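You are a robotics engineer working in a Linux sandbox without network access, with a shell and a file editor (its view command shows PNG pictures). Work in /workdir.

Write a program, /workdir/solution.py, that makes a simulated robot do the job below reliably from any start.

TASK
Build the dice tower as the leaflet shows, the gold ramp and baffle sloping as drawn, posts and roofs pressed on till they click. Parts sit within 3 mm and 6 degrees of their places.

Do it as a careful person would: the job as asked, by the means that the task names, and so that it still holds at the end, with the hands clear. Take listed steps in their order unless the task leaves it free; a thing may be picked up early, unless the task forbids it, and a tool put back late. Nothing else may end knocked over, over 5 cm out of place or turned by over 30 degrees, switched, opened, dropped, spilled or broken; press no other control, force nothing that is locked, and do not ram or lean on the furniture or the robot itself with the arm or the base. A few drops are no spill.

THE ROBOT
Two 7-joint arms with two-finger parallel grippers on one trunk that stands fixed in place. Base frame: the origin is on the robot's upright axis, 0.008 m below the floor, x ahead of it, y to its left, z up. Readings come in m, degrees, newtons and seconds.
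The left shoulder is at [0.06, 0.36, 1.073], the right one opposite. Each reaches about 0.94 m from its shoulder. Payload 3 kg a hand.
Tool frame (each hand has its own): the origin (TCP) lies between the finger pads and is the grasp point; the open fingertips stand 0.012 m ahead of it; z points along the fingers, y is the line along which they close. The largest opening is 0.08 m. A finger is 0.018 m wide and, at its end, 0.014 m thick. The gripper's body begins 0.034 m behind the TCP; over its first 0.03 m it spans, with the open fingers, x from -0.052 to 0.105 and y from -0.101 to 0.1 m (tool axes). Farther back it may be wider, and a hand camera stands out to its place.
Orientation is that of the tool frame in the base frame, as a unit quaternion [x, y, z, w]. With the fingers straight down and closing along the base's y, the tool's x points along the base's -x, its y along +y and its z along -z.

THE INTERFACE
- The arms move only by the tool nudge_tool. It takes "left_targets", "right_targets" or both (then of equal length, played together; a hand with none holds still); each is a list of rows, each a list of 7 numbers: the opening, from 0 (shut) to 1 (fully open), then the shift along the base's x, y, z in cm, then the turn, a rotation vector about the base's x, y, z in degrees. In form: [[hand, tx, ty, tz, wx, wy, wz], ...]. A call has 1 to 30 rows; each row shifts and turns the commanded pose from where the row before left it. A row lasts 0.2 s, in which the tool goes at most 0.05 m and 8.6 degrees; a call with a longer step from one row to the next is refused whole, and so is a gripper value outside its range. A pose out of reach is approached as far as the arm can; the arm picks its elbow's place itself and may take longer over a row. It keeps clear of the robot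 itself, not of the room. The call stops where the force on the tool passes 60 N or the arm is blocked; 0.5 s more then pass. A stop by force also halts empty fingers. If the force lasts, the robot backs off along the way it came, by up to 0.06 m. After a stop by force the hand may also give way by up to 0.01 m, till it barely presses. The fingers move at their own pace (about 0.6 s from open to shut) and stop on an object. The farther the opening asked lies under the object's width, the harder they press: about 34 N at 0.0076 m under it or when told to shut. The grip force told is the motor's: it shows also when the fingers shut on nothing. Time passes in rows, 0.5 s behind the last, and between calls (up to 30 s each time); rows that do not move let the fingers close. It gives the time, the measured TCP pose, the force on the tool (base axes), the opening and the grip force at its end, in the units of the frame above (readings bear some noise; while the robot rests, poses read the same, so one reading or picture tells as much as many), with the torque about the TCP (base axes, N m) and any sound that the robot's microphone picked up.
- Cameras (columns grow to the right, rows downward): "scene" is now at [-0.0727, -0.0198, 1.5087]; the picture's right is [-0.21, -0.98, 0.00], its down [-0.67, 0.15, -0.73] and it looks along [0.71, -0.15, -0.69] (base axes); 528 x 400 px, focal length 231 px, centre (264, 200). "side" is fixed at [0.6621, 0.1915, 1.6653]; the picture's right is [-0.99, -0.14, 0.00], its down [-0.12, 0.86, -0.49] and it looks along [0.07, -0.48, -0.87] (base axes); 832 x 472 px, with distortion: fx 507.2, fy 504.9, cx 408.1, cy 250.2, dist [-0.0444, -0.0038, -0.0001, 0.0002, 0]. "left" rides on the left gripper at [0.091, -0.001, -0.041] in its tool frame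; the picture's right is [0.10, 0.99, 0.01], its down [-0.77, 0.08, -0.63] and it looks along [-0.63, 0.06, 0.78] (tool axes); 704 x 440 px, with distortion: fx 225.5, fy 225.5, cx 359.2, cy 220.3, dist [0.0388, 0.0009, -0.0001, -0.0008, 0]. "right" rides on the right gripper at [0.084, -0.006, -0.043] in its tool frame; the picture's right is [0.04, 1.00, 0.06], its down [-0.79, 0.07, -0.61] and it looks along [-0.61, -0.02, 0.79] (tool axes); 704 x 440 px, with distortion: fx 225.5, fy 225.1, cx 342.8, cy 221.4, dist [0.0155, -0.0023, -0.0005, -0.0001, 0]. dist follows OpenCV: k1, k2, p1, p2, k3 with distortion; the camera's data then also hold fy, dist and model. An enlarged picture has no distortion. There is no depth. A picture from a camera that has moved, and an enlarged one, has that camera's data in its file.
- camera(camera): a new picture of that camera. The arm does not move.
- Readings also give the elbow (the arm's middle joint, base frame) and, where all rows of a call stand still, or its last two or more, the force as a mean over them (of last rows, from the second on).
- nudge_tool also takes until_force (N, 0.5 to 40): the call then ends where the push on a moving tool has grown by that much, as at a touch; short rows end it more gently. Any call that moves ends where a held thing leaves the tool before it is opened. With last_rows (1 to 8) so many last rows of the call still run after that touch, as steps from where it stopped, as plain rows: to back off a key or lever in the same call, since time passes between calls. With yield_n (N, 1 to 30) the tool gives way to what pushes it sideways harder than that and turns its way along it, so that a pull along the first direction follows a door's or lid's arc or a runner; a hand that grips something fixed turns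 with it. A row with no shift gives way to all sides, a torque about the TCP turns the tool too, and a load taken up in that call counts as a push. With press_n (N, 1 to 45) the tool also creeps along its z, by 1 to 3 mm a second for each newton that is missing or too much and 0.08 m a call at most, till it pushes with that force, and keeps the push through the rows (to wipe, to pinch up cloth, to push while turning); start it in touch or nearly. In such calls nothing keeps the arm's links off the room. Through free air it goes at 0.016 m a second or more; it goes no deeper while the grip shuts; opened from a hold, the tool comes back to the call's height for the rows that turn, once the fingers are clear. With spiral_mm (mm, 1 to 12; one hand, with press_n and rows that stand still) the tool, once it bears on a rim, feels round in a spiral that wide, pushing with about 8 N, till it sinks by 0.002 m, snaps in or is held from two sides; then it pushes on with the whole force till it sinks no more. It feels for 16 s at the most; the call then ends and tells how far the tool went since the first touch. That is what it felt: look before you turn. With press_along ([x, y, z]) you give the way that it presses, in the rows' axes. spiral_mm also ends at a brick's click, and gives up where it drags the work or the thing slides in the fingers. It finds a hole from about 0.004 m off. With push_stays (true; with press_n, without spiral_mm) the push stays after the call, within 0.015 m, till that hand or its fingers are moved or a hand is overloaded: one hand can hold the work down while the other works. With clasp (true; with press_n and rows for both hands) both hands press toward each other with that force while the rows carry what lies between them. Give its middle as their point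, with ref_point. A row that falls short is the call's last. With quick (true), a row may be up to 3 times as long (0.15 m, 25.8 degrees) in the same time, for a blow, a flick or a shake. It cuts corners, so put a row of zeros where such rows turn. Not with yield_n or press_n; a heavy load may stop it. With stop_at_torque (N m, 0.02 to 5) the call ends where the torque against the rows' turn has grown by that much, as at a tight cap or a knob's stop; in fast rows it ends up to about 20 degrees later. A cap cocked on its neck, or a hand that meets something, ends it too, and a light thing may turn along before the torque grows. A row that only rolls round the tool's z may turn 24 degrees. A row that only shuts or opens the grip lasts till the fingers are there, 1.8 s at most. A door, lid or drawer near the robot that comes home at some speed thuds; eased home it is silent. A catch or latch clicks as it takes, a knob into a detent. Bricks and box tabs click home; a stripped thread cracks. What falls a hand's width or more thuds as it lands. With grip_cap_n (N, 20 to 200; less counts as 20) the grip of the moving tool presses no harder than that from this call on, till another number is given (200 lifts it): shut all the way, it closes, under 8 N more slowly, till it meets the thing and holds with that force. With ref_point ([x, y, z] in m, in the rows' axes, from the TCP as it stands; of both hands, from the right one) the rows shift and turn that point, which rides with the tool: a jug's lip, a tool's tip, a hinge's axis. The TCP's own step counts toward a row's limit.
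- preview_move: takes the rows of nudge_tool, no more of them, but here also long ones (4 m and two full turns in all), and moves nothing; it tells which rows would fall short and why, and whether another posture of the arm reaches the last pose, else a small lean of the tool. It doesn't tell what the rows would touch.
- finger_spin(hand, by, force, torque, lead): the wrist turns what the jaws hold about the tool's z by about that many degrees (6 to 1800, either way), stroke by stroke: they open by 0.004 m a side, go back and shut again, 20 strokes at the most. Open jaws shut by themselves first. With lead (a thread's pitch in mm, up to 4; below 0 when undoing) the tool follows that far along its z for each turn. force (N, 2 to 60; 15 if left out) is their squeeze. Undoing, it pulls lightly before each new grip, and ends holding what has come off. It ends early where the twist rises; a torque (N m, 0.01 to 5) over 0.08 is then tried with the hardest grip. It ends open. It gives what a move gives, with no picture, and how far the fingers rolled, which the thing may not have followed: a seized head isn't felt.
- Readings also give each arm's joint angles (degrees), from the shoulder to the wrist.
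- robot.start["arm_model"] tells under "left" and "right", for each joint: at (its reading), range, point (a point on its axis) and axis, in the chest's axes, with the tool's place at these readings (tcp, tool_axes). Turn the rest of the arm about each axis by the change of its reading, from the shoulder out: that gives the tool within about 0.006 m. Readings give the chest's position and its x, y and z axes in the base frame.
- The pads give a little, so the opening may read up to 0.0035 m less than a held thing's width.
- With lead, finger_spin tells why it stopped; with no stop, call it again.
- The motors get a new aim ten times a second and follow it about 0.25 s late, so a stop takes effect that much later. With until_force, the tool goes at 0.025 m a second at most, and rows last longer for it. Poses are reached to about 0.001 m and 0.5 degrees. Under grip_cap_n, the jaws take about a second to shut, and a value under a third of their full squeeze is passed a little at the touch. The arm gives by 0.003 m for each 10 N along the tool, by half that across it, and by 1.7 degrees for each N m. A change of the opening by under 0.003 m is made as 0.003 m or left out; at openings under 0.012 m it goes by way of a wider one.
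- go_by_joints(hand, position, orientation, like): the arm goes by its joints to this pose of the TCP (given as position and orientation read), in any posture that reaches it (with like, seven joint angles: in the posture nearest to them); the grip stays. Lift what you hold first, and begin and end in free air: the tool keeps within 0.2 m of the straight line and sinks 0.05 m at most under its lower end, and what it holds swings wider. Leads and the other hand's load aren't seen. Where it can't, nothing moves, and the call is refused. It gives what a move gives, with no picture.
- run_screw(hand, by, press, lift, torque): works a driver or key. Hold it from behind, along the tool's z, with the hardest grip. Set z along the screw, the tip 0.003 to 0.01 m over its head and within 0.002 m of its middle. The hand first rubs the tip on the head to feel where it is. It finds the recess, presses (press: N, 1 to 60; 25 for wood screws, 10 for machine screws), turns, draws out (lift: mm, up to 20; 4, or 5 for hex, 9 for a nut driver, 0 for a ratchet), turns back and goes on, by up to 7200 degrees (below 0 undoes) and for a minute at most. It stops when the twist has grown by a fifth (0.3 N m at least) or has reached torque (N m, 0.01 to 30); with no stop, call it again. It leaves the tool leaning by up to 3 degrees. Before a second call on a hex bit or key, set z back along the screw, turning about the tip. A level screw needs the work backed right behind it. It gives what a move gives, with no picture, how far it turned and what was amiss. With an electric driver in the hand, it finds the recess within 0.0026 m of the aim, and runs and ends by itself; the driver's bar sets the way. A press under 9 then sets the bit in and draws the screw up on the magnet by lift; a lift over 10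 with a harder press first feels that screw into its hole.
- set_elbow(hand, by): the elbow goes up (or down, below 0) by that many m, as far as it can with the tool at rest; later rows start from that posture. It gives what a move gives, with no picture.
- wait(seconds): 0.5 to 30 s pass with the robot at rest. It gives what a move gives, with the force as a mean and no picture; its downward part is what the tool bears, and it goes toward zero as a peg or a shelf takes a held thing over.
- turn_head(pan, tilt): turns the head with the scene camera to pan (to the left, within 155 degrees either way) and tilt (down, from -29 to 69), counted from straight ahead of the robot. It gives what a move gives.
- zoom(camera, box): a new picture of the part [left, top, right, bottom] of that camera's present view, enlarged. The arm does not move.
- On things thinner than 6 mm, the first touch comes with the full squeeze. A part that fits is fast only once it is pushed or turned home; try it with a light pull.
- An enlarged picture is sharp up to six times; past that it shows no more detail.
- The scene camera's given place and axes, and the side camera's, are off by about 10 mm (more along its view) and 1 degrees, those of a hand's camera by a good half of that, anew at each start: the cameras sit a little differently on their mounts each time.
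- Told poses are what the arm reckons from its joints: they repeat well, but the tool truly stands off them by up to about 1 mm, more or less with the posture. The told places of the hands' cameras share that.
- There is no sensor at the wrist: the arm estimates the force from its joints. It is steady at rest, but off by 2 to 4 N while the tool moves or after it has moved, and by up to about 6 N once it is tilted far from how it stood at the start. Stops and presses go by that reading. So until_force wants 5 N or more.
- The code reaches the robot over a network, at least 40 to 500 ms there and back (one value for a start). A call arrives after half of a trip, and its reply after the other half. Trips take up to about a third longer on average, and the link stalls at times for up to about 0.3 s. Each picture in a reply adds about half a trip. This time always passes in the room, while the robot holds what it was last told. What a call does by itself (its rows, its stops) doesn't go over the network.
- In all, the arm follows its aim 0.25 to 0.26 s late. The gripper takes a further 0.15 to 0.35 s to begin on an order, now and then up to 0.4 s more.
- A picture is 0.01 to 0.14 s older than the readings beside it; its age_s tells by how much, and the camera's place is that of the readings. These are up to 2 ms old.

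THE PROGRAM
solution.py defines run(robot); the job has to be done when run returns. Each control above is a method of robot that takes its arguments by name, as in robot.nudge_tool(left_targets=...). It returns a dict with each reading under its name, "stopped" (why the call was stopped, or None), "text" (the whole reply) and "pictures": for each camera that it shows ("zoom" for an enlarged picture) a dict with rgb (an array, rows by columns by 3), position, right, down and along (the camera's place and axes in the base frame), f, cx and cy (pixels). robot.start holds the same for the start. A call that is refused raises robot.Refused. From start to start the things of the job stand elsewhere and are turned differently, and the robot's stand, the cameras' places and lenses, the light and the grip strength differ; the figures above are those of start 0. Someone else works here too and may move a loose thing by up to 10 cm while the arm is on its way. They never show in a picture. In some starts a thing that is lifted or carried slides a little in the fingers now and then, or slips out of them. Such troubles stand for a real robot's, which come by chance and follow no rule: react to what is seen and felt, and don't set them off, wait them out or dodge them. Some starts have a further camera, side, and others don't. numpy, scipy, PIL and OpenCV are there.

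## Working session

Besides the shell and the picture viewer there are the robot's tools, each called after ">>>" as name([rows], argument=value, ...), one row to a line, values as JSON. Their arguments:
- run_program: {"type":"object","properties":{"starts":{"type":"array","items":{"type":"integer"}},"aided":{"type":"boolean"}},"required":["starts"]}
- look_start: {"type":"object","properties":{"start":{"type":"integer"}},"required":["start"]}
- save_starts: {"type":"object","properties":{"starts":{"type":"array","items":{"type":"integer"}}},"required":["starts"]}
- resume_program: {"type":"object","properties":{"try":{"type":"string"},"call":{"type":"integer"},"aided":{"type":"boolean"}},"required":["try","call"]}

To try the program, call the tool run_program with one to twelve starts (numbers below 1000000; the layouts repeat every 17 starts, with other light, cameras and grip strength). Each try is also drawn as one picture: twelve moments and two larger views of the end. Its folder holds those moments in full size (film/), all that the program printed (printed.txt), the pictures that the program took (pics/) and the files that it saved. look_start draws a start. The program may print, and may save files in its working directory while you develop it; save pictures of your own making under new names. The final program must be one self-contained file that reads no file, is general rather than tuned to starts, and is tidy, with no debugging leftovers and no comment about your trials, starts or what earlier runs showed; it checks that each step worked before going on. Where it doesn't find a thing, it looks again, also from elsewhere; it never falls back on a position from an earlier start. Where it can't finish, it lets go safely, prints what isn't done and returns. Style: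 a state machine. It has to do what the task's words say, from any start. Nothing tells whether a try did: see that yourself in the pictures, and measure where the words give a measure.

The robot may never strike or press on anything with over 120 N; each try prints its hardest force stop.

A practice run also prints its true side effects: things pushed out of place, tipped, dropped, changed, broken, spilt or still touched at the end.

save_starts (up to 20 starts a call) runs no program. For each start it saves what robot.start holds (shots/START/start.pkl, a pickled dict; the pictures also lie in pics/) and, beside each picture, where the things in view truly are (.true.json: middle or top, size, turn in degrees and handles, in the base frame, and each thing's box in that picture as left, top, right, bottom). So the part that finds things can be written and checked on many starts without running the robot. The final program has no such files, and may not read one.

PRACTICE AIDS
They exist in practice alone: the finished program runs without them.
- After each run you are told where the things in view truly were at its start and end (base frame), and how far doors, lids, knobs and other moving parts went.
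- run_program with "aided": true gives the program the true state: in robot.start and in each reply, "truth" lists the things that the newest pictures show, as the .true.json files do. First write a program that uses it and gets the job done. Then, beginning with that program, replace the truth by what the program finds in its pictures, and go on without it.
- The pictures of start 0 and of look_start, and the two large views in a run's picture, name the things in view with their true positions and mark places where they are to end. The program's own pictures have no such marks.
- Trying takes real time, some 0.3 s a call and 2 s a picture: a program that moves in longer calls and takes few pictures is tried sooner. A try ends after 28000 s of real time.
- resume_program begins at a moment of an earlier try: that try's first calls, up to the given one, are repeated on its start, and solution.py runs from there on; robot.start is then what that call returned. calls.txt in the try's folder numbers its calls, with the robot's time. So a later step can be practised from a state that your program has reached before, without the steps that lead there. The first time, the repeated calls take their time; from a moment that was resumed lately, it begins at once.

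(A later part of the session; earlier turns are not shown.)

```bash
cd /workdir && cat src/70_planner.py src/90_job.py
```

```text
# ---------------------------------------------------------------- planning

CRAMPED = np.array([np.inf, 8, 2, 0])
RELAY, BLOCKED = 12.0, 500.0


@dataclass
class Move:
    """A thing's way to a goal, which for a seat lies in the courtyard's frame. No arm means no direct way."""
    cost: float
    thing: Thing
    seat: Seat = None
    arm: Arm = None
    grip: Grip = None
    goal: np.ndarray = None


def cost_of(moves):
    return sum(move.cost for move in moves)


class Planner:
    """Chooses arms, grips and seats for the things on a table."""

    def __init__(self, arms, table):
        self.arms, self.table = arms, table

    def terrain(self, without=(), extra=()):
        return Terrain(self.table.all_but(*without) + list(extra), self.table.level)

    def efforts(self, tools, opening, terrain, lift, slide=0.0):
        """For each arm, what it costs to bring the hand down to these poses from so much higher."""
        costs = np.array([np.where(arm.strain(shift(z=lift) @ tools) < np.inf, arm.strain(tools), np.inf)
                          for arm in self.arms])
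        for arm, row in zip(self.arms, costs):
            rises = terrain.rises(arm, tools[row < np.inf], opening)
            row[row < np.inf] += CRAMPED[(rises <= slide).sum(1)] + (rises * (rises <= slide)).max(1) / 40
        return costs

    def holds(self, kind, pose, terrain, slide=0.0):
        """What it costs to hold a part in this pose, for each arm, grip and turn of the part."""
        tools = pose @ kind.tools
        lift = self.table.ceiling - carry(pose, kind.shape.corners)[:, 2].min()
        openings = np.array([[grip.opening] for grip in kind.grips])
        costs = np.full((len(self.arms), *tools.shape[:2]), np.inf)
        for opening in np.unique(openings):
            chosen = (openings == opening) & (abs(tools[..., 2, 1]) < 0.2)
            costs[:, chosen] = self.efforts(tools[chosen], opening, terrain, lift, slide)
        return costs

    def join(self, thing, taking, pose, leaving, seat=None):
        """The cheapest move with one grip for both taking a thing and leaving it in this pose."""
        kind = thing.kind
        totals = taking.min(2) + leaving.min(2) + [grip.cost for grip in kind.grips]
        a, g = np.unravel_index(totals.argmin(), totals.shape)
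        by_relay = RELAY + min(taking.min(), 25) + leaving.min() if kind.stands else np.inf
        if totals[a, g] > min(by_relay if seat else np.inf, BLOCKED):
            return Move(min(by_relay if seat else np.inf, BLOCKED), thing, seat)
        first, last = kind.turns[taking[a, g].argmin()], kind.turns[leaving[a, g].argmin()]
        grip = Grip(first @ kind.grips[g].pose, kind.grips[g].width, 0)
        return Move(totals[a, g], thing, seat, self.arms[a], grip, pose @ last @ inverse(first))

    def seated(self, seat):
        return Thing(seat.kind, self.table.courtyard.pose @ seat.pose, seat)

    def step(self):
        """Moves for the leaflet's current step: the handiest part first, and the seats in the best order."""
        seats = self.table.open_seats()
        kind = seats[0].kind
        order, taking = [], {}
        for _ in seats:
            rising = [self.seated(seat) for seat in seats if order]
            left = [thing for thing in self.table.loose(kind) if thing not in order]
            for thing in left:
                taking[thing] = self.holds(kind, thing.pose, self.terrain(order + [thing], rising))
            order.append(min(left, key=lambda thing: taking[thing].min()))

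        @functools.cache
        def finish(filled):
            if len(filled) == len(seats):
                return []
            thing = order[len(filled)]
            terrain = self.terrain(order[:len(filled) + 1], map(self.seated, filled))
            moves = [self.join(thing, taking[thing], seat.pose,
                               self.holds(kind, self.seated(seat).pose, terrain, seat.slide), seat)
                     for seat in seats if seat not in filled]
            return min(([move] + finish(filled | {move.seat}) for move in moves), key=cost_of)

        return finish(frozenset())

    def rehearse(self, site):
        """All the moves that are left, if the courtyard stood at this site."""
        table, moves = self.table.copy(), []
        table.put_courtyard(site)
        while table.open_seats():
            for move in Planner(self.arms, table).step():
                move.thing.seat = move.seat
                moves.append(move)
            table.put_courtyard(site)
        return moves

    def spots(self, kind, terrain, most=14):
        """Roomy places on the table within easy reach, well apart from each other."""
        table = self.table
        across = carry(inverse(table.front), np.vstack([thing.corners for thing in table.things]))[:, 1]
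        radius = length(kind.shape.corners[:, :2]).max()
        points = carry(table.front, grid(np.arange(radius + 20, 300, 10), np.arange(across.min(), across.max(), 10), [0]))
        room = terrain.distances().take(terrain.cells(points)) - radius
        reaches = np.array([length((points - arm.shoulder)[:, :2]) for arm in self.arms])
        merit = np.minimum(room, 70) + 20 * (reaches < 740).sum(0)
        chosen = []
        for k in np.argsort(-merit):
            if room[k] > 12 and reaches[:, k].min() < 760 and all(length(points[k] - spot) > 60 for spot in chosen):
                chosen.append(points[k])
        return chosen[:most]

    def aside(self, thing, seat, keep_free=()):
        """The move to a spot on the table from which the thing is best taken on to this seat."""
        kind = thing.kind
        terrain, later = self.terrain([thing]), self.terrain([thing], keep_free)
        taking = self.holds(kind, thing.pose, terrain)
        leaving = self.holds(kind, self.seated(seat).pose, terrain, seat.slide) if seat else None
        best = Move(BLOCKED, thing)
        for spot, yaw in itertools.product(self.spots(kind, later), range(0, 360 // len(kind.turns), 30)):
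            pose = shift(*spot) @ turn(z=yaw) @ kind.rests[0]
            there = self.holds(kind, pose, terrain)
            move = self.join(thing, taking, pose, there)
            move.cost += length((spot - thing.middle)[:2]) / 300
            move.cost += self.join(thing, there, pose, leaving).cost if seat else there.min()
            best = min(best, move, key=lambda move: move.cost)
        return best

    def ease(self, kind, pose, terrain):
        return (self.holds(kind, pose, terrain).min(2) + [grip.cost for grip in kind.grips]).min()

    def ways_out(self, thing, terrain):
        """Straight, free ways over the table, each with what it costs to go it and to grip the thing there."""
        room = terrain.distances()
        foot = carry(thing.pose, thing.kind.shape.points)
        least = np.clip(room.take(terrain.cells(foot)).min() - 0.5, 0, 4)
        for direction in ring(1, 0, sides=18):
            for distance in range(10, 160, 10):
                if room.take(terrain.cells(foot + direction * distance)).min() <= least:
                    break
                if distance % 20 == 0:
                    cost = self.ease(thing.kind, shift(*direction * distance) @ thing.pose, terrain)
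                    yield cost + distance / 30, direction * distance
                    if cost < 1:
                        break

    def drag(self, thing):
        """How a fingertip can draw a thing to where it is easier to grip: the arm, its pose and the way; or None."""
        kind, terrain = thing.kind, self.terrain([thing])
        if not kind.tops or tilt_of(thing.pose) > 5:
            return None
        now = self.ease(kind, thing.pose, terrain)
        ways = sorted((entry for entry in self.ways_out(thing, terrain) if entry[0] < now - 3), key=lambda entry: entry[0])
        best = (np.inf, None)
        for arm, (top, risk) in itertools.product(self.arms, kind.tops):
            attitudes = [turn(z=arm.bearing(thing.middle) + aside) @ turn(y=-lean) @ turn(z=heading) @ DOWN
                         for aside in span(24, 12) for lean in range(0, 51, 10) for heading in range(0, 360, 30)]
            tools = np.array([shift(*carry(thing.pose, top) - lowest_spot(each)) @ each for each in attitudes])
            alone = Planner([arm], self.table)
            tools = tools[alone.efforts(tools, 0, terrain, 120)[0] < np.inf]
            for cost, way in ways:
                borne_at = top + 0.7 * top[2] * unit(way) @ thing.pose[:3, :3]
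                if cost + risk < best[0] and len(tools) and (abs(borne_at) < kind.shape.corners.max(0))[:2].all():
                    efforts = np.max([alone.efforts(shift(*way * share) @ tools, 0, terrain, 120)[0]
                                      for share in np.linspace(0, 1, int(length(way) / 10) + 1)], axis=0)
                    if cost + risk + efforts.min() < best[0]:
                        best = (cost + risk + efforts.min(), (arm, tools[efforts.argmin()], way))
        return best[1]

    def tow(self, path):
        """The move that slides the courtyard farthest along a path with one grip, and how many poses that is."""
        courtyard, tower = self.table.courtyard, self.table.tower
        others = self.terrain(tower)
        costs = np.array([self.holds(courtyard.kind, pose, others)[..., 0] for pose in path])
        costs[0] = self.holds(courtyard.kind, path[0], self.terrain([courtyard]))[..., 0]
        costs = np.maximum.accumulate(costs) + [grip.cost for grip in courtyard.kind.grips]
        costs[:-1] += 30 + np.arange(len(path) - 1, 0, -1)[:, None, None]
        count, a, g = np.unravel_index(costs.argmin(), costs.shape)
        if count == 0:
            return Move(BLOCKED, courtyard), 0
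        return Move(costs.min(), courtyard, None, self.arms[a], courtyard.kind.grips[g], path[count]), count

    def blockers(self, thing):
        """The fewest loose neighbours that have to go before a thing can be gripped."""
        def free_without(gone):
            return self.ease(thing.kind, thing.pose, self.terrain([thing, *gone])) < np.inf

        gone = [other for other in self.table.all_but(thing, *self.table.tower) if other.kind.grips and other.kind.stands]
        if not free_without(gone):
            return []
        for other in sorted(gone, key=lambda other: -length(other.middle - thing.middle)):
            if free_without([each for each in gone if each is not other]):
                gone.remove(other)
        return gone


class Sites:
    """The poses to which the courtyard can be slid, on a lattice of turns and shifts, with the cost of each way."""
    AXES = span(120, 7.5), span(300, 10), span(400, 10)
    STEPS = length(grid(span(12, 12), span(10, 10), span(10, 10))).reshape(3, 3, 3)

    def __init__(self, planner):
        self.planner, self.table = planner, planner.table
        table, shape = self.table, self.table.kit.courtyard.shape
        middle = table.courtyard.middle
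        self.turned = np.array([shift(*middle) @ turn(z=yaw) @ shift(*-middle) @ table.courtyard.pose
                                for yaw in self.AXES[0]])
        self.shifts = carry(turn(z=yaw_of(table.front)), grid(*self.AXES[1:], [0]))
        (x0, y0, _), (x1, y1, _) = shape.corners.min(0), shape.corners.max(0)
        self.rim = np.vstack([np.linspace(a, b, 20) for a, b in outline(rectangle(x0, x1, y0, y1))])
        self.movable = [thing for thing in table.loose(table.kit.roof)
                        if planner.ease(thing.kind, thing.pose, planner.terrain([thing])) < 8]
        self.toll = self._tolls()
        self.way = self._ways()

    def _lattice(self, values):
        return np.reshape(values, [len(axis) for axis in self.AXES])

    def _tolls(self):
        """What it costs to pass each pose, for want of room or for things that would have to be moved."""
        fixed = self.planner.terrain(self.table.tower + self.movable)
        rooms = fixed.distances(), Terrain(self.movable, self.table.level).distances()
        tolls = []
        for pose in self.turned:
            points = carry(pose, self.rim) + self.shifts[:, None]
            room, spare = (layer.take(fixed.cells(points)).min(1) for layer in rooms)
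            room = np.minimum(room, carry(inverse(self.table.front), points)[..., 0].min(1) + 4)
            tolls.append(np.where(room < 2, np.inf, np.maximum(12 - room, 0) ** 2) + 60 * (spare < 10))
        return self._lattice(tolls)

    def _ways(self):
        way = np.full(self.toll.shape, np.inf)
        way[tuple(len(axis) // 2 for axis in self.AXES)] = 0
        for _ in range(70):
            way = np.minimum(way, ndimage.grey_erosion(way, structure=-self.STEPS) + self.toll)
        return way

    def pose(self, node):
        return shift(*self.shifts[node[1] * len(self.AXES[2]) + node[2]]) @ self.turned[node[0]]

    def path(self, node):
        """The poses from where the courtyard is to this node."""
        nodes, padded = [tuple(node)], np.pad(self.way, 1, constant_values=np.inf)
        while self.way[nodes[-1]] > 0:
            around = padded[tuple(slice(k, k + 3) for k in nodes[-1])] + np.where(self.STEPS, self.STEPS, np.inf)
            nodes.append(tuple(np.add(nodes[-1], np.unravel_index(around.argmin(), around.shape)) - 1))
        return [self.pose(node) for node in reversed(nodes)]

    def in_the_way(self, path):
        rim = carry(np.array(path), self.rim)[..., :2]
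        return [thing for thing in self.movable if len(path) > 1 and
                length(rim - thing.middle[:2]).min() < min(19, length(rim[0] - thing.middle[:2]).min() - 1)]

    def promising(self, count):
        """Nodes well apart from each other, chosen by how well the arms reach the parts and the tower."""
        table = self.table
        shoulders = np.array([arm.shoulder[:2] for arm in self.planner.arms])
        towers = (self.turned[:, None, :3, 3] + self.shifts).reshape(-1, 3)
        at_tower = (np.maximum(length(towers[:, None, :2] - shoulders) - 660, 0) / 70) ** 3
        guess = self.way.ravel() / 250
        for thing in table.all_but(*table.tower):
            if thing.kind.grips:
                at_part = (np.maximum(length(thing.middle[:2] - shoulders) - 760, 0) / 45) ** 3
                limit = RELAY if thing.kind.stands else BLOCKED
                guess = guess + (np.minimum(at_part - at_part.min(), limit) + at_tower).min(1)
        posts = Terrain(table.loose(table.kit.post), table.level)
        guess += np.maximum(120 - posts.distances().take(posts.cells(towers)), 0) / 8
        places = grid(*self.AXES) * [1.5, 1, 1]
        nodes = []
        while len(nodes) < count and guess.min() < np.inf:
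            nodes.append(np.unravel_index(guess.argmin(), self.way.shape))
            guess[length(places - places[guess.argmin()]) < 38] = np.inf
        return nodes

    def best_path(self):
        """The way to the site at which the rest of the job is easiest; it may be to stay."""
        here = np.unravel_index(self.way.argmin(), self.way.shape)
        return self.path(min([here] + self.promising(9), key=lambda node: (
            cost_of(self.planner.rehearse(self.pose(node))) + self.way[node] / 250 + 3 * (node != here))))


# ------------------------------------------------------- the state machine

class Job:
    """Each state is a method that does its work and returns the next state."""

    def __init__(self, robot):
        self.crew = Crew(robot)
        self.path, self.move, self.handling = [], None, None

    @property
    def table(self):
        return self.crew.table

    @property
    def planner(self):
        return Planner(self.crew.arms, self.table)

    def survey(self):
        self.crew.survey()
        return self.choose_site

    def choose_site(self):
        """Plans to slide the courtyard to where the arms can bring every part, and clears the way."""
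        sites = Sites(self.planner)
        self.path = sites.best_path()
        self.in_the_way = sites.in_the_way(self.path)
        return self.plan

    def slide(self):
        move, count = self.planner.tow(self.path)
        free = count and Handling(self.crew, move.arm, move.thing).slide(move.grip, self.path[:count + 1])
        self.path = self.path[count:] if free else []
        return self.plan

    def plan(self):
        planner = self.planner
        if self.in_the_way:
            lane = [Thing(self.table.kit.courtyard, pose) for pose in self.path]
            self.move = planner.aside(self.in_the_way.pop(), None, lane)
            return self.take
        if len(self.path) > 1:
            return self.slide
        if not self.table.open_seats():
            return self.finish
        self.move = move = planner.step()[0]
        thing = move.thing
        ease = planner.ease(thing.kind, thing.pose, planner.terrain([thing]))
        self.pull = ease > 7 and planner.drag(thing)
        if self.pull:
            return self.drag
        if not move.arm:
            blockers = planner.blockers(thing) if ease == np.inf else []
            self.move = planner.aside(blockers[0], None) if blockers else planner.aside(thing, move.seat)
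        if not self.move.arm:
            raise Trouble(f'no hand can bring the {thing.kind.name} to its seat')
        return self.take

    def drag(self):
        arm, tool, way = self.pull
        Handling(self.crew, arm, self.move.thing).drag(tool, way)
        return self.plan

    def take(self):
        self.handling = Handling(self.crew, self.move.arm, self.move.thing)
        self.handling.take(self.move.grip)
        return self.fit if self.move.seat else self.set_down

    def set_down(self):
        self.handling.set_down(self.move.goal)
        return self.plan

    def fit(self):
        self.handling.fit(self.move)
        return self.plan

    def finish(self):
        for arm in self.crew.arms:
            self.crew.park(arm)
        return None
```

```bash
cd /workdir && cat src/80_handling.py
```

```text
# ---------------------------------------------------------------- handling

AS_GRIPPED = (0.3, 0.12, 0.25, 0.08, 0.2, 0)
SLID = (2, 0.12, 2, 0.08, 2, 0)
NEAR_SEAT = (1.5, 1.5, 1, 0.05, 0.05, 0.7)
DOWNWARD = [0, 0, -1]
PADS = shift(z=PAD_MIDDLE)
JIGGLE_N = 20
NUDGES = np.zeros((3, 3)), ring(0.9, 0, sides=4), ring(1.8, 0, sides=6)


class Missing(Trouble):
    """A thing is not where it was thought to be."""

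    def __init__(self, thing):
        super().__init__(f'the {thing.kind.name} is not where it was')
        self.thing = thing


class Handling:
    """One arm at work on one thing. Held is the thing's pose in the tool's frame."""

    def __init__(self, crew, arm, thing):
        self.crew, self.table, self.arm, self.thing = crew, crew.table, arm, thing
        self.grip = self.gripped = self.held = None

    def steer(self, goal, point, tolerance):
        """Nudges the hand till a point, given in its frame, is over where the goal has it."""
        for gain in (1, 0.7, 0.6, 0.5, 0.4):
            pose = self.arm.pose
            at = carry(pose, point)
            off, twist = carry(goal, point) - at, turn_between(pose, goal)
            if length(off * [1, 1, 0.3]) < tolerance and length(twist) < 2 * tolerance:
                return
            gain = 1 if length(off) > 2 else gain
            self.arm.glide(shift(*at + gain * off) @ turn(*gain * 0.75 * twist) @ shift(*-at) @ pose, 4)

    def approach(self, tool):
        """Brings the fingertips just over the thing, above this pose in its frame, looking on the way."""
        arm, thing = self.arm, self.thing
        self.crew.travel(arm, self.crew.cruising(thing.pose @ tool))
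        self.crew.sight(arm, thing)
        clear = thing.corners[:, 2].max() - carry(thing.pose @ tool, FINGER.corners)[:, 2].min()
        if not arm.glide(shift(z=clear + 12) @ thing.pose @ tool):
            raise Trouble(f'something is in the way to the {thing.kind.name}')
        self.crew.sight(arm, thing)
        self.steer(shift(z=clear + 4) @ thing.pose @ tool, place_of(PADS), 0.8)

    def grasp(self, grip):
        arm, thing = self.arm, self.thing
        self.grip, arm.opening = grip, grip.opening
        self.approach(grip.pose)
        if not arm.glide(thing.pose @ grip.pose, 3, until_force=TOUCH_N):
            raise Trouble(f'the fingers touch something on the way down to the {thing.kind.name}')
        self.steer(thing.pose @ grip.pose, place_of(PADS), 0.5)
        arm.set_fingers(0)
        astray = inverse(arm.pose) @ thing.pose @ grip.pose
        self.held = self.gripped = (shift(astray[0, 3], 0, astray[2, 3]) @ turn(y=turn_between(np.eye(4), astray)[1])
                                    @ inverse(grip.pose))
        self.feel()

    def feel(self):
        """Makes sure that the thing is still between the fingers."""
        self.thing.pose = self.arm.pose @ self.held
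        if not -5 < self.arm.width - self.grip.width < 2.5 or self.arm.width < 1:
            self.held = None
            raise Missing(self.thing)

    def take(self, grip):
        self.grasp(grip)
        self.thing.rack = None
        self.arm.rise(20, 4)
        self.feel()

    def let_go(self):
        self.thing.pose, self.held = self.arm.pose @ self.held, None
        self.arm.set_fingers(self.grip.opening)
        self.arm.rise(12, 4)
        self.arm.rise(max(self.crew.cruising(self.arm.pose)[2, 3] - self.arm.pose[2, 3], 0))

    def tool_for(self, target, height=0.0):
        return shift(z=height) @ target @ inverse(self.held)

    def see_held(self, views, others=(), doubt=0.2):
        """Sees how the thing sits in the fingers.

        One camera leaves much open, so it counts as gripped, or as slid down,
        unless another pose shows a share of its edges that is larger by doubt.
        """
        self.held = self.gripped
        self.feel()
        pairs, pads = pairs_of([self.thing]), self.arm.pose @ PADS
        downs = np.array([way * depth for way in (np.array(DOWNWARD), pads[:3, 2]) for depth in range(2, 25)])
        anywhere = grid(span(14, 1), [0], span(20, 1)) @ pads[:3, :3].T
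        swings = [turn(*angle * pads[:3, 1]) for angle in span(24, 1.5)]
        found = [refit(pairs, views, others, pads, AS_GRIPPED)]
        for twists, shifts, spread, handicap in (([np.eye(4)], downs, AS_GRIPPED, 0.03), (swings, anywhere, SLID, doubt)):
            guesses = sweep(pairs, views, (), place_of(pads), twists, shifts, 1.2, 3)
            change, share = fits(pairs, views, others, pads, spread, guesses, (1.4, 1.0, 0.6, 0.4))[0]
            found.append((change, share - handicap))
        self.held = inverse(self.arm.pose) @ max(found, key=lambda fit: fit[1])[0] @ self.thing.pose
        self.feel()

    def carry_over(self, target):
        """Carries the thing to above a pose, and sees how it sits in the fingers."""
        arm, thing = self.arm, self.thing
        load = [carry(self.held, thing.kind.shape.corners)]
        arrived = self.crew.travel(arm, self.crew.cruising(self.tool_for(target), load), load)
        self.feel()
        if not arrived:
            raise Trouble(f'the arm does not get through with the {thing.kind.name}')
        self.see_held([arm.look([thing.corners, thing.corners - [0, 0, 12]])])

    def aim(self, move, doubt):
        """From just above it, sees the seat and the thing in the same pictures. Returns the pose to aim for."""
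        arm, thing, tower = self.arm, self.thing, pairs_of(self.table.tower)
        self.feel()
        target = self.table.courtyard.pose @ move.goal
        foot = thing.corners[thing.corners[:, 2] < thing.corners[:, 2].min() + 12]
        views = [arm.look(corners_of([thing, *self.table.tower]), 5), arm.look([foot, foot - [0, 0, 20]], 10)]
        self.see_held(views, tower, doubt)
        return refit(tower, views, pairs_of([thing]), shift(z=move.seat.ledges[0]) @ target, NEAR_SEAT)[0] @ target

    def lowest_hold(self, move):
        """How near its seat the fingers can bring the thing."""
        terrain = Terrain(self.table.all_but(self.thing), self.table.level)
        rises = terrain.rises(self.arm, self.tool_for(self.table.courtyard.pose @ move.goal), self.grip.opening)
        return max(rises[rises <= move.seat.slide], default=move.seat.slide)

    def height_over(self, target):
        self.feel()
        return self.thing.pose[2, 3] - target[2, 3]

    def lower(self, target, height):
        """Lowers the thing to this height over the target, or till it touches. Returns the height that it got to."""
        self.arm.rise(height - self.height_over(target), 2, until_force=TOUCH_N)
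        return self.height_over(target)

    def jiggle(self):
        """Works the thing past a tight mouth, in small circles under a light push."""
        pose, foot = self.arm.pose, place_of(self.thing.pose)
        self.arm.follow([shift(*foot + offset - [0, 0, 0.6 * row]) @ turn(z=0.8 * np.sin(row)) @ shift(*-foot) @ pose
                         for row, offset in enumerate([*ring(0.6, 0, sides=4), *ring(1.2, 0, sides=8), np.zeros(3)])],
                        until_force=JIGGLE_N)

    def press(self):
        """Presses the thing down, harder each time, till it clicks."""
        arm = self.arm
        for force, step in ((18, 2), (28, 2), (40, 2), (40, 4)):
            if not arm.clicked:
                arm.rise(-force, step, until_force=force)
        return arm.clicked

    def insert(self, move):
        """Brings the thing home in its seat; where it lands on a ledge, looks and aims anew."""
        arm, seat = self.arm, move.seat
        for nudges in NUDGES:
            self.carry_over(self.table.courtyard.pose @ move.goal)
            self.crew.sight(arm, self.table.courtyard)
            low, arm.clicked = self.lowest_hold(move), False
            end = low if seat.slide else -6
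            for nudge, doubt in zip(nudges, itertools.cycle((0.2, 0.2, 0.03))):
                arm.glide(self.tool_for(self.table.courtyard.pose @ move.goal, seat.ledges[0] + 8), 8)
                target = shift(*nudge) @ self.aim(move, doubt)
                self.steer(self.tool_for(target, seat.ledges[0] + 2.5), place_of(self.held), 0.3)
                if max(low + 1, seat.ledges[-1] / 2) < self.lower(target, end) < seat.ledges[-1] + 3:
                    self.jiggle()
                    self.lower(target, end)
                inside = self.height_over(target) < max(5, (low + seat.ledges[-1]) / 2)
                if (arm.clicked or inside and self.press()) if seat.clicks else inside:
                    return
        raise Trouble(f'the {self.thing.kind.name} does not go into its seat')

    def fit(self, move):
        self.insert(move)
        self.let_go()
        self.thing.seat = move.seat
        self.table.put_courtyard(self.table.courtyard.pose)

    def set_down(self, goal):
        self.carry_over(goal)
        self.arm.glide(self.tool_for(goal, 8), until_force=2 * TOUCH_N)
        self.arm.rise(-14, 2, until_force=TOUCH_N)
        self.let_go()
        self.thing.pose = goal

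    def slide(self, grip, path):
        """Slides the courtyard through these poses. Returns whether nothing stopped it."""
        arm = self.arm
        self.grasp(grip)
        tools = [arm.pose] + [self.tool_for(pose, 3) for pose in path]
        free = arm.follow(sum((arm.between(a, b, 5, 3) for a, b in zip(tools, tools[1:])), []), until_force=2 * TOUCH_N)
        self.let_go()
        self.table.put_courtyard(shift(*self.thing.pose[:2, 3], path[0][2, 3]) @ turn(z=yaw_of(self.thing.pose)))
        self.crew.sight(arm, self.thing)
        return free

    def drag(self, tool, way):
        """Draws the thing over the table with the shut fingers' tips."""
        arm, thing = self.arm, self.thing
        arm.opening = 0
        self.approach(inverse(thing.pose) @ tool)
        arm.rise(tool[2, 3] - arm.pose[2, 3] - 8, 2, until_force=TOUCH_N)
        arm.follow([arm.pose] * 5 + arm.between(arm.pose, shift(*way) @ arm.pose, 4), press_n=9, press_along=DOWNWARD)
        thing.pose = shift(*way) @ thing.pose
        arm.glide(self.crew.cruising(arm.pose))
        self.crew.sight(arm, thing)
```

```bash
cd /workdir && cat src/60_scout.py
```

```text
# ----------------------------------------------------------- finding things

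ON_TABLE = (4, 4, 0.2, 0, 0, 4)
ALL_YAWS = [turn(z=yaw) for yaw in range(0, 360, 6)]


def flat_shifts(reach, step):
    return grid(span(reach, step), span(reach, step), [0])


def small_yaws(reach, step):
    return [turn(z=yaw) for yaw in span(reach, step)]


def patches(mask, bridge=0):
    """The pixels of each patch in a mask, the largest first; gaps of up to bridge pixels don't part them."""
    joined = cv2.dilate(mask.astype(np.uint8), np.ones((int(bridge) + 1,) * 2))
    count, labels = cv2.connectedComponents(joined)
    found = [np.argwhere(mask & (labels == label))[:, ::-1] for label in range(1, count)]
    return sorted((pixels for pixels in found if len(pixels) > 20), key=len, reverse=True)


def area_of(points):
    return cv2.contourArea(cv2.convexHull(points[:, :2].astype(np.float32)))


def colour_match(things, view, others):
    """How much of the first thing's outline its colour fills, and how much of a band round them all."""
    kind, per_mm = things[0].kind, view.per_mm(things[0].middle)
    colour = view.coloured(kind.colour)
    free = ~view.covered(others + view.blockers + pairs_of(things[1:]), 2 * per_mm)
    free &= colour | ~(view.coloured('blue') | view.coloured('red'))
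    whole = view.covered([(kind.painted, things[0].pose)])
    band = view.covered(pairs_of(things), 7 * per_mm) & ~view.covered(pairs_of(things), 2 * per_mm)
    return ((colour & whole & free).sum() / max((whole & free).sum(), 0.12 * whole.sum(), 1),
            (colour & band & free).sum() / max((band & free).sum(), 1))


class Crew:
    """Both arms, of which one works at a time, and what their cameras find out about the table."""

    def __init__(self, robot):
        self.arms = [Arm(robot, 'right'), Arm(robot, 'left')]
        self.out = set(self.arms)
        self.table = None
        self.pad_sightings = {}

    def cruising(self, tool, load=()):
        """The tool's pose raised or lowered till it and its load, given in its frame, just clear everything."""
        lowest = carry(tool, np.vstack([BODY.corners, FINGER.corners, *load]))[:, 2].min()
        return shift(z=self.table.ceiling - lowest) @ tool if self.table else tool

    def travel(self, arm, goal, load=()):
        """Clears the other arm away, then goes up, across and down to the goal."""
        for other in self.out - {arm}:
            self.park(other)
        self.out.add(arm)
        return self._go_over(arm, goal, load)

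    def park(self, arm):
        self._go_over(arm, arm.station(370, 110))
        self.out.discard(arm)

    def _go_over(self, arm, goal, load=()):
        start = arm.pose
        height = max(self.cruising(pose, load)[2, 3] for pose in [start] + arm.between(start, goal, 200))
        up, over = (shift(z=max(height - pose[2, 3], 0)) @ pose for pose in (start, goal))
        step = 28 if len(load) else 45
        return arm.follow(arm.between(start, up, step) + [up] + arm.between(up, over, step) + [over]
                          + arm.between(over, goal, 12) + [goal])

    def vantage(self, arm, point, heading=0, distance=290, slants=(18, 34)):
        """A pose from which the arm's camera sees the point, with the hand turned by heading; or None."""
        terrain = Terrain(self.table.things, self.table.level)
        for lean, slant in itertools.product((0, 15, 30), slants):
            attitude = turn(z=arm.bearing(point)) @ turn(y=-lean) @ turn(z=heading) @ DOWN
            seen_at = place_of(arm.mount) + carry(turn(y=-slant), [0, 0, distance])
            tool = shift(*point - carry(attitude, seen_at)) @ attitude
            tool = max(tool, self.cruising(tool), key=lambda pose: pose[2, 3])
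            if arm.strain(tool) < np.inf and not terrain.rises(arm, tool, FULLY_OPEN).any():
                return tool
        return None

    def nearest_arm(self, point):
        return min(self.arms, key=lambda arm: length(point - arm.shoulder) + 60 * (arm not in self.out))

    def views_of(self, corners, headings, arm=None, margin=15, **how):
        middle = (corners.min(0) + corners.max(0)) / 2
        arm = arm or self.nearest_arm(middle)
        poses = [self.vantage(arm, middle, heading, **how) for heading in headings]
        return [arm.look(corners, margin) for pose in poses if pose is not None and self.travel(arm, pose)]

    def overviews(self, near=None):
        """Yields arms and their whole views from station to station, first round and second."""
        right, left = self.arms
        for ahead, offsets in ((530, (-260, -20, 210)), (640, (-330, -130, 110)), (450, (-330, -130, 110))):
            stations = [(arm, arm.station(ahead, offset)) for arm in (right, left) for offset in offsets]
            if near is not None:
                stations.sort(key=lambda station: abs(station[1][1, 3] - near[1]))
            for arm, pose in stations:
                self.travel(arm, pose)
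                yield arm, arm.look()

    def calibrate(self, arm):
        """Learns how the camera sits on the hand from the finger pads, and its tint from the table."""
        for ahead, outward in ((580, -130), (520, -200), (640, -40)):
            self.travel(arm, arm.station(ahead, outward))
            arm.mount_error = np.eye(4)
            sightings = []
            for opening in (14, 46, FULLY_OPEN):
                arm.set_fingers(opening)
                pads = fingers_at(arm.pose, arm.width, PAD)
                view = arm.look([carry(pose, PAD.corners) for _, pose in pads], 14)
                view.blockers = fingers_at(arm.pose, arm.width, LINK)
                sightings.append((view, *edges_of(pads, view, most=300), inverse(view.pose)))
            tries = np.array([shift(*offset) for offset in grid(span(16, 1), span(16, 1), span(18, 3))])
            scores = sum(view.closeness(tries @ told, points[::3], tangents[::3], 1.5 * view.focal / 100)
                         for view, points, tangents, told in sightings)
            arm.mount_error = inverse(tries[scores.argmax()])
            self.pad_sightings[arm] = sightings
            values, matched = adjust(self._pads_seen(arm), (3, 3, 3, 0.2, 0.2, 0.5), (1.5, 1.2, 0.8, 0.5, 0.3, 0.3))
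            arm.mount_error = arm.mount_error @ moved(values)
            if np.concatenate(matched).mean() > 0.55:
                image = arm.look().image
                pixels = image[:len(image) // 2].reshape(-1, 3)
                pixels = pixels[(pixels.min(1) > 0.7 * pixels.max(1)) & (pixels.min(1) > 30) & (pixels.max(1) < 250)]
                if len(pixels):
                    arm.white = np.median(pixels / pixels.mean(1, keepdims=True), axis=0)
                return
        raise Trouble(f'the {arm.side} camera does not make out its fingers')

    def _pads_seen(self, arm):
        return [(view, points, tangents, lambda values, told=told: inverse(arm.mount_error @ moved(values)) @ told)
                for view, points, tangents, told in self.pad_sightings[arm]]

    def find_courtyard(self):
        """Finds the courtyard by its lawn, and from it the table's height and the kit's size."""
        kit = Kit(0.96)
        for arm, wide in self.overviews():
            for pixels in patches(wide.coloured('green'))[:3]:
                pose, eye = self._courtyard_at(kit, arm, wide, pixels)
                if pose is not None and self._measure_courtyard(kit, arm, pose, eye):
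                    return
        raise Trouble('the courtyard is nowhere to be seen')

    @staticmethod
    def _courtyard_at(kit, arm, wide, pixels):
        below = 100 * np.sqrt(7300 / max(area_of(wide.on_level(pixels, wide.eye[2] - 100)), 1))
        lawn = wide.on_level(pixels, wide.eye[2] - below).mean(0)
        if not 220 < below < 600 or length((lawn - arm.shoulder)[:2]) > 900:
            return None, None
        view = arm.look(lawn, 140)
        found = []
        for farther in (0.92, 1.0, 1.08):
            pivot = view.eye + farther * (lawn - view.eye)
            pose = shift(*pivot + np.multiply([98, 0, 10], kit.scale))
            pairs = [(kit.courtyard.shape, pose)]
            guesses = sweep(pairs, [view], (), pivot, ALL_YAWS, flat_shifts(15, 3), 5, 2)
            change, share = fits(pairs, [view], (), pose, (15, 15, 15, 0, 0, 5), guesses, (6, 5, 4, 3, 2, 1.5, 1))[0]
            found.append((share, change @ pose))
        share, pose = max(found, key=lambda fit: fit[0])
        return (pose, view.eye) if share > 0.4 else (None, None)

    def _measure_courtyard(self, kit, arm, pose, eye):
        """One view leaves size and distance open; views from all round settle both, and the camera's tilt."""
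        def placed(values):
            return shift(*values[6:9]) @ rough @ turn(z=values[9]) @ swell(np.zeros(3), 1 + values[10] / 100)

        self.table = Table(kit, pose)
        plinth = carry(pose, box(-90, 56, -56, 56, 0, 0))
        views = self.views_of(plinth, np.array([85, 0, -90, -180]) * arm.outward, arm, 25, slants=(24, 36))
        if len(views) < 3:
            return False
        seen = [(view, *edges_of([(kit.courtyard.shape, pose)], view)) for view in views]
        tries = np.array([swell(eye, factor) for factor in 1 + span(0.14, 0.003)])
        scores = sum(view.closeness(inverse(view.pose) @ tries, points, tangents, 3 * view.per_mm(place_of(pose)))
                     for view, points, tangents in seen)
        rough = tries[scores.argmax()] @ pose
        sightings = [(view, points, tangents,
                      lambda values, view=view: inverse(view.pose @ moved(values)) @ placed(values) @ inverse(pose))
                     for view, points, tangents in seen]
        values, matched = adjust(sightings + self._pads_seen(arm), (2, 2, 2, 0.5, 0.5, 0.5, 5, 5, 5, 3, 2),
                                 (4, 3, 2.5, 2, 1.5, 1, 0.7, 0.5, 0.5))
        if np.concatenate(matched[:len(views)]).mean() < 0.4:
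            return False
        arm.mount_error = arm.mount_error @ moved(values)
        final = placed(values)
        self.table = Table(Kit(kit.scale * final[2, 2]), shift(*place_of(final)) @ turn(z=yaw_of(final)))
        return True

    def find_leaflet(self):
        """The leaflet's card stands behind the parts, and the hands have to keep clear of it."""
        table, leaflet = self.table, self.table.kit.leaflet
        foot = np.r_[table.courtyard.middle[:2] + [220, 0], table.level]
        views, found = [], []
        for _, wide in itertools.islice(self.overviews(near=foot), 5):
            views = views[-1:] + [wide]
            for size in 1.01 + span(0.09, 0.03) if len(views) > 1 else ():
                pose = swell(foot, size) @ shift(*foot)
                pairs = [(leaflet.shape, pose)]
                guesses = sweep(pairs, views, (), foot, small_yaws(36, 3), grid(span(200, 10), span(300, 10), [0]), 10, 2)
                change, share = fits(pairs, views, (), pose, (20, 20, 0, 0, 0, 5), guesses, (16, 12, 9, 7, 5, 4))[0]
                found.append((share, change @ pose))
            share, pose = max(found, key=lambda fit: fit[0], default=(0, None))
            if share > 0.55:
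                break
        if share > 0.3:
            table.things.append(Thing(leaflet, pose))

    def stocked(self, kind, pose):
        """A thing of this kind, and what stands in it if it is a rack."""
        kit = self.table.kit
        stock = {kit.post_rack: kit.post, kit.wall_rack: kit.plain}.get(kind)
        base = Thing(kind, pose)
        return [base] + [Thing(stock, pose @ shift(x * kit.scale, 0, SLOT_FLOOR * kit.scale), rack=base)
                         for x in (SLOTS if stock else ())]

    def hunt(self, wanted, near=None):
        """Looks from station to station till a thing of each wanted kind is added to the table's."""
        wanted = list(wanted)
        for arm, wide in self.overviews(near):
            self.spot(wanted, arm, wide)
            if not wanted:
                return
        raise Trouble('not found: ' + ', '.join(kind.name for kind in wanted))

    def spot(self, wanted, arm, wide):
        """Tries the wanted kinds on each coloured patch that no known thing accounts for."""
        table = self.table
        per_mm = wide.focal / (wide.eye[2] - table.level)
        for colour in dict.fromkeys(kind.colour for kind in wanted):
            unknown = wide.coloured(colour)
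            while kinds := [kind for kind in dict.fromkeys(wanted) if kind.colour == colour]:
                unknown &= ~wide.covered(pairs_of(table.things) + wide.blockers, 4 * per_mm)
                pixels = next(iter(patches(unknown, 0 if colour == 'red' else 8 * per_mm)), None)
                if pixels is None:
                    break
                things = self._identify(kinds, arm, wide.on_level(pixels, table.level + 10))
                if things:
                    table.things += things
                    wanted.remove(things[0].kind)
                else:
                    unknown[pixels[:, 1], pixels[:, 0]] = False

    def _identify(self, kinds, arm, ground):
        """The things of the first of these kinds that this patch of ground turns out to be."""
        middle, area = ground.mean(0), area_of(ground)
        kinds = [kind for kind in kinds if max(150, 0.2 * area_of(kind.shape.corners)) < area < 150000]
        if (not kinds or abs(middle[1] - arm.pose[1, 3]) > 300
                or min(length((middle - each.shoulder)[:2]) for each in self.arms) > 960):
            return []
        view = arm.look(ground, 35)
        return next(filter(None, (self._recognise(kind, view, ground) for kind in kinds)), [])

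    def _recognise(self, kind, view, ground):
        """The things that a part of this kind on this patch of ground makes, if the view bears it out."""
        others = pairs_of(self.table.things)
        step = float(np.clip(kind.shape.radius / 14, 2, 5))
        middle = np.r_[(ground.min(0) + ground.max(0))[:2] / 2, self.table.level]
        rim = cv2.convexHull((ground - middle)[:, :2].astype(np.float32))
        shifts = flat_shifts(np.ptp(ground, axis=0).max() / 2 + 15, step)
        shifts = shifts[[cv2.pointPolygonTest(rim, (x, y), True) > -15 for x, y, _ in shifts]]
        both = [view, view.stencil(kind.colour)]
        pose = shift(*middle) @ kind.rests[0]
        pairs = pairs_of(self.stocked(kind, pose))
        guesses = sweep(pairs, both, (), middle, ALL_YAWS[:len(ALL_YAWS) // len(kind.turns)], shifts, 1.4 * step, 5)
        best = (0.0, [])
        for change, share in fits(pairs, [view], others, shift(*middle), (4, 4, 0.5, 0, 0, 4), guesses,
                                  (5, 4, 3, 2, 1.4, 1)):
            things = self.stocked(kind, change @ pose)
            fill, spill = colour_match(things, view, others)
            if share > 0.5 and fill > 0.8 and (spill < 0.25 or len(things) > 1):
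                least = least_presence(pairs_of(things), [view], others)
                if least > 0.4 and share + least + fill - spill > best[0]:
                    best = (share + least + fill - spill, things)
        return best[1]

    def inspect_racks(self):
        """Fits the racks from close by and tells their walls apart."""
        kit, table = self.table.kit, self.table
        tints = {}
        for rack in sorted(table.loose(kit.post_rack, kit.wall_rack), key=lambda thing: -thing.pose[1, 3]):
            group = table.group(rack)
            others = pairs_of(table.all_but(*group))
            arm = self.nearest_arm(rack.middle)
            facing = wrap(yaw_of(rack.pose) - arm.bearing(rack.middle), 180)
            views = self.views_of(corners_of(group), (facing - 22, facing + 22), arm, slants=(36,))
            shifts = flat_shifts(8, 1) + [0, 0, table.level - rack.pose[2, 3]]
            guesses = sweep(pairs_of(group), views, others, rack.middle, small_yaws(2, 1), shifts, 1.5, 3)
            change, share = fits(pairs_of(group), views, others, rack.pose, ON_TABLE, guesses, (1.5, 1, 0.7, 0.5))[0]
            if share < 0.35:
                raise Trouble(f'the {rack.kind.name} does not look as it should')
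            change = shift(z=table.level - (change @ rack.pose)[2, 3]) @ change
            for thing in group:
                thing.pose = change @ thing.pose
            for wall in group:
                if wall.kind is kit.plain:
                    tints[wall] = [self._warmth(wall, views, across, heights)
                                   for across, heights in ((26, (42, 44, 46)), (8, (20, 24, 28)))]
        walls = sorted(tints, key=lambda wall: 2 * tints[wall][0] + tints[wall][1])
        for wall in walls[4:]:
            wall.kind = kit.window
        max(walls[:4], key=lambda wall: tints[wall][1]).kind = kit.gate
        return tints

    def _warmth(self, wall, views, across, heights):
        """How much redder than blue a wall looks there: cream bricks do, and the rack seen through the gate."""
        colours = []
        for view in views:
            side = 2 * np.sign(carry(inverse(wall.pose), view.eye)[0])
            points = carry(wall.pose, grid([side], span(across, 2), heights) * self.table.kit.scale)
            colours.append(view.sample(view.project(points)) / view.white)
        red, _, blue = np.vstack(colours).T
        return float(np.median((red - blue) / (red + blue + 1)))

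    def find_front(self):
        """Finds the table's near edge, which runs across the racks; else keeps behind the nearest thing."""
        table = self.table
        rack = table.loose(table.kit.post_rack)[0].pose
        frame = shift(*place_of(rack)) @ turn(z=wrap(yaw_of(rack), 180))
        nearest = min(carry(inverse(frame), thing.corners)[:, 0].min() for thing in table.things)
        table.front = frame @ shift(nearest)
        line = grid([0], span(220, 4), [0])
        tangents = np.tile([0.0, 1.0, 0.0], (len(line), 1))
        for aside in (-100, 100):
            arm = self.nearest_arm(carry(frame, [0, aside, 0]))
            pose = self.vantage(arm, carry(frame, [nearest - 100, aside, 0]), distance=330)
            if pose is None or not self.travel(arm, pose):
                continue
            view = arm.look()
            for x in np.arange(nearest + 15, nearest - 220, -1):
                tries = np.array([frame @ shift(x, aside) @ turn(z=yaw) for yaw in span(2, 0.5)])
                scores = view.closeness(inverse(view.pose) @ tries, line, tangents, 3)
                if scores.max() > 0.55:
                    table.front = tries[scores.argmax()]
                    return

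    def survey(self):
        for arm in reversed(self.arms):
            self.calibrate(arm)
        self.find_courtyard()
        self.find_leaflet()
        kit = self.table.kit
        self.hunt([kit.post_rack] + 2 * [kit.wall_rack] + [kit.baffle, kit.ramp, kit.crown] + 4 * [kit.roof],
                  near=self.arms[0].station(0, 400)[:3, 3])
        self.inspect_racks()
        self.find_front()

    def sight(self, arm, thing, reach=10, twist=6):
        """Looks at a thing and what stands with it, and corrects where they are by up to about so much."""
        group = self.table.group(thing)
        views = [arm.look(corners_of(group), reach + 2)]
        pairs, others, middle = pairs_of(group), pairs_of(self.table.all_but(*group)), group[0].middle
        step = np.sqrt(reach / 10)
        guesses = sweep(pairs, views, others, middle, small_yaws(twist, step), flat_shifts(reach, step), 1.5 * step, 3)
        change, share = refit(pairs, views, others, shift(*middle), ON_TABLE)
        farther, better = fits(pairs, views, others, shift(*middle), ON_TABLE, guesses, (2 * step, 2, 1.4, 1, 0.6, 0.4))[0]
        if better > share + 0.05:
            change, share = farther, better - 0.1
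        if share < 0.42:
            raise Missing(thing)
        for each in group:
            each.pose = change @ each.pose

    def views_round(self, corners, margin, slants):
        arm = self.nearest_arm(corners.mean(0))
        arm.opening = FULLY_OPEN
        return self.views_of(corners, np.array([100, 45, -15, -75, -135, -190]) * arm.outward, arm, margin, slants=slants)

    def regain(self, base):
        """Finds the courtyard or a rack again, with all that stands on it."""
        arm = self.nearest_arm(base.middle)
        for heading in (0, -90, 90):
            pose = self.vantage(arm, base.middle, heading, distance=380)
            if pose is not None and self.travel(arm, pose):
                with contextlib.suppress(Missing):
                    self.sight(arm, base, 120, 45)
                    return self.sight(arm, base)
        raise Trouble(f'the {base.kind.name} is not found again')

    def seek(self, thing):
        """Finds a part again, however it lies: where it was last, else in the fields round there."""
        table, kind = self.table, thing.kind
        others = pairs_of(table.all_but(thing))
        seats = [table.courtyard.pose @ seat.pose for seat in table.open_seats() if seat.kind is kind]
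        for offset in [np.zeros(3), *ring(170, 0, sides=6)]:
            middle = np.r_[thing.middle[:2], table.level] + offset
            views = self.views_round(middle + box(-100, 100, -100, 100, 0, 40), 0, (22, 34))
            if len(views) < 3:
                continue
            voted = list(votes(kind, *edges_in_space(views, middle + flat_shifts(130, CELL / 2), others), table.level))
            poses = distinct(voted, kind.shape.middle, 9, 8) + seats
            poses += distinct([vote for vote in voted if tilt_of(vote[1]) < 25], kind.shape.middle, 9, 3)
            found = self._likeliest(thing, poses, views, [np.eye(4)], cube(12, 1.5), (3, 2, 1.4, 1, 0.7))
            if found and self._confirm(thing, distinct(found, kind.shape.middle, 4, 4), views):
                return
        raise Trouble(f'the {kind.name} is not found again')

    def _likeliest(self, thing, poses, views, *search):
        """Plausible fits from near these poses with their merits, the best first."""
        kind, others = thing.kind, pairs_of(self.table.all_but(thing))
        found = []
        for share, pose in polish(kind, poses, views, others, *search):
            if share > 0.45 and has_room(kind.shape, pose, others, self.table.level):
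                fills = [colour_match([Thing(kind, pose)], view, others)[0] for view in views[::2] if kind.colour]
                found.append((share - tilt_of(pose) / 2500 - max(0.8 - np.mean(fills or 1), 0), pose))
        return sorted((fit for fit in found if fit[0] > 0.42), key=lambda fit: -fit[0])

    def _confirm(self, thing, poses, views):
        """Settles the thing's pose from close by. Returns whether it is there."""
        shape, fine = thing.kind.shape, ([turn(*twist) for twist in cube(6, 3)], cube(3, 1), (1.4, 1, 0.7, 0.5))
        poses = distinct(self._likeliest(thing, poses, views, *fine), shape.middle, 3, 3)
        views = poses and self.views_round(carry(poses[0], shape.corners), 18, (38, 28))
        if not views:
            return False
        poses.append(poses[0] @ shift(*shape.middle) @ turn(y=180) @ shift(*-shape.middle))
        merit, pose = next(iter(self._likeliest(thing, poses, views, *fine)), (0, None))
        if merit > 0.5:
            thing.pose, thing.rack = pose, None
        return merit > 0.5
```

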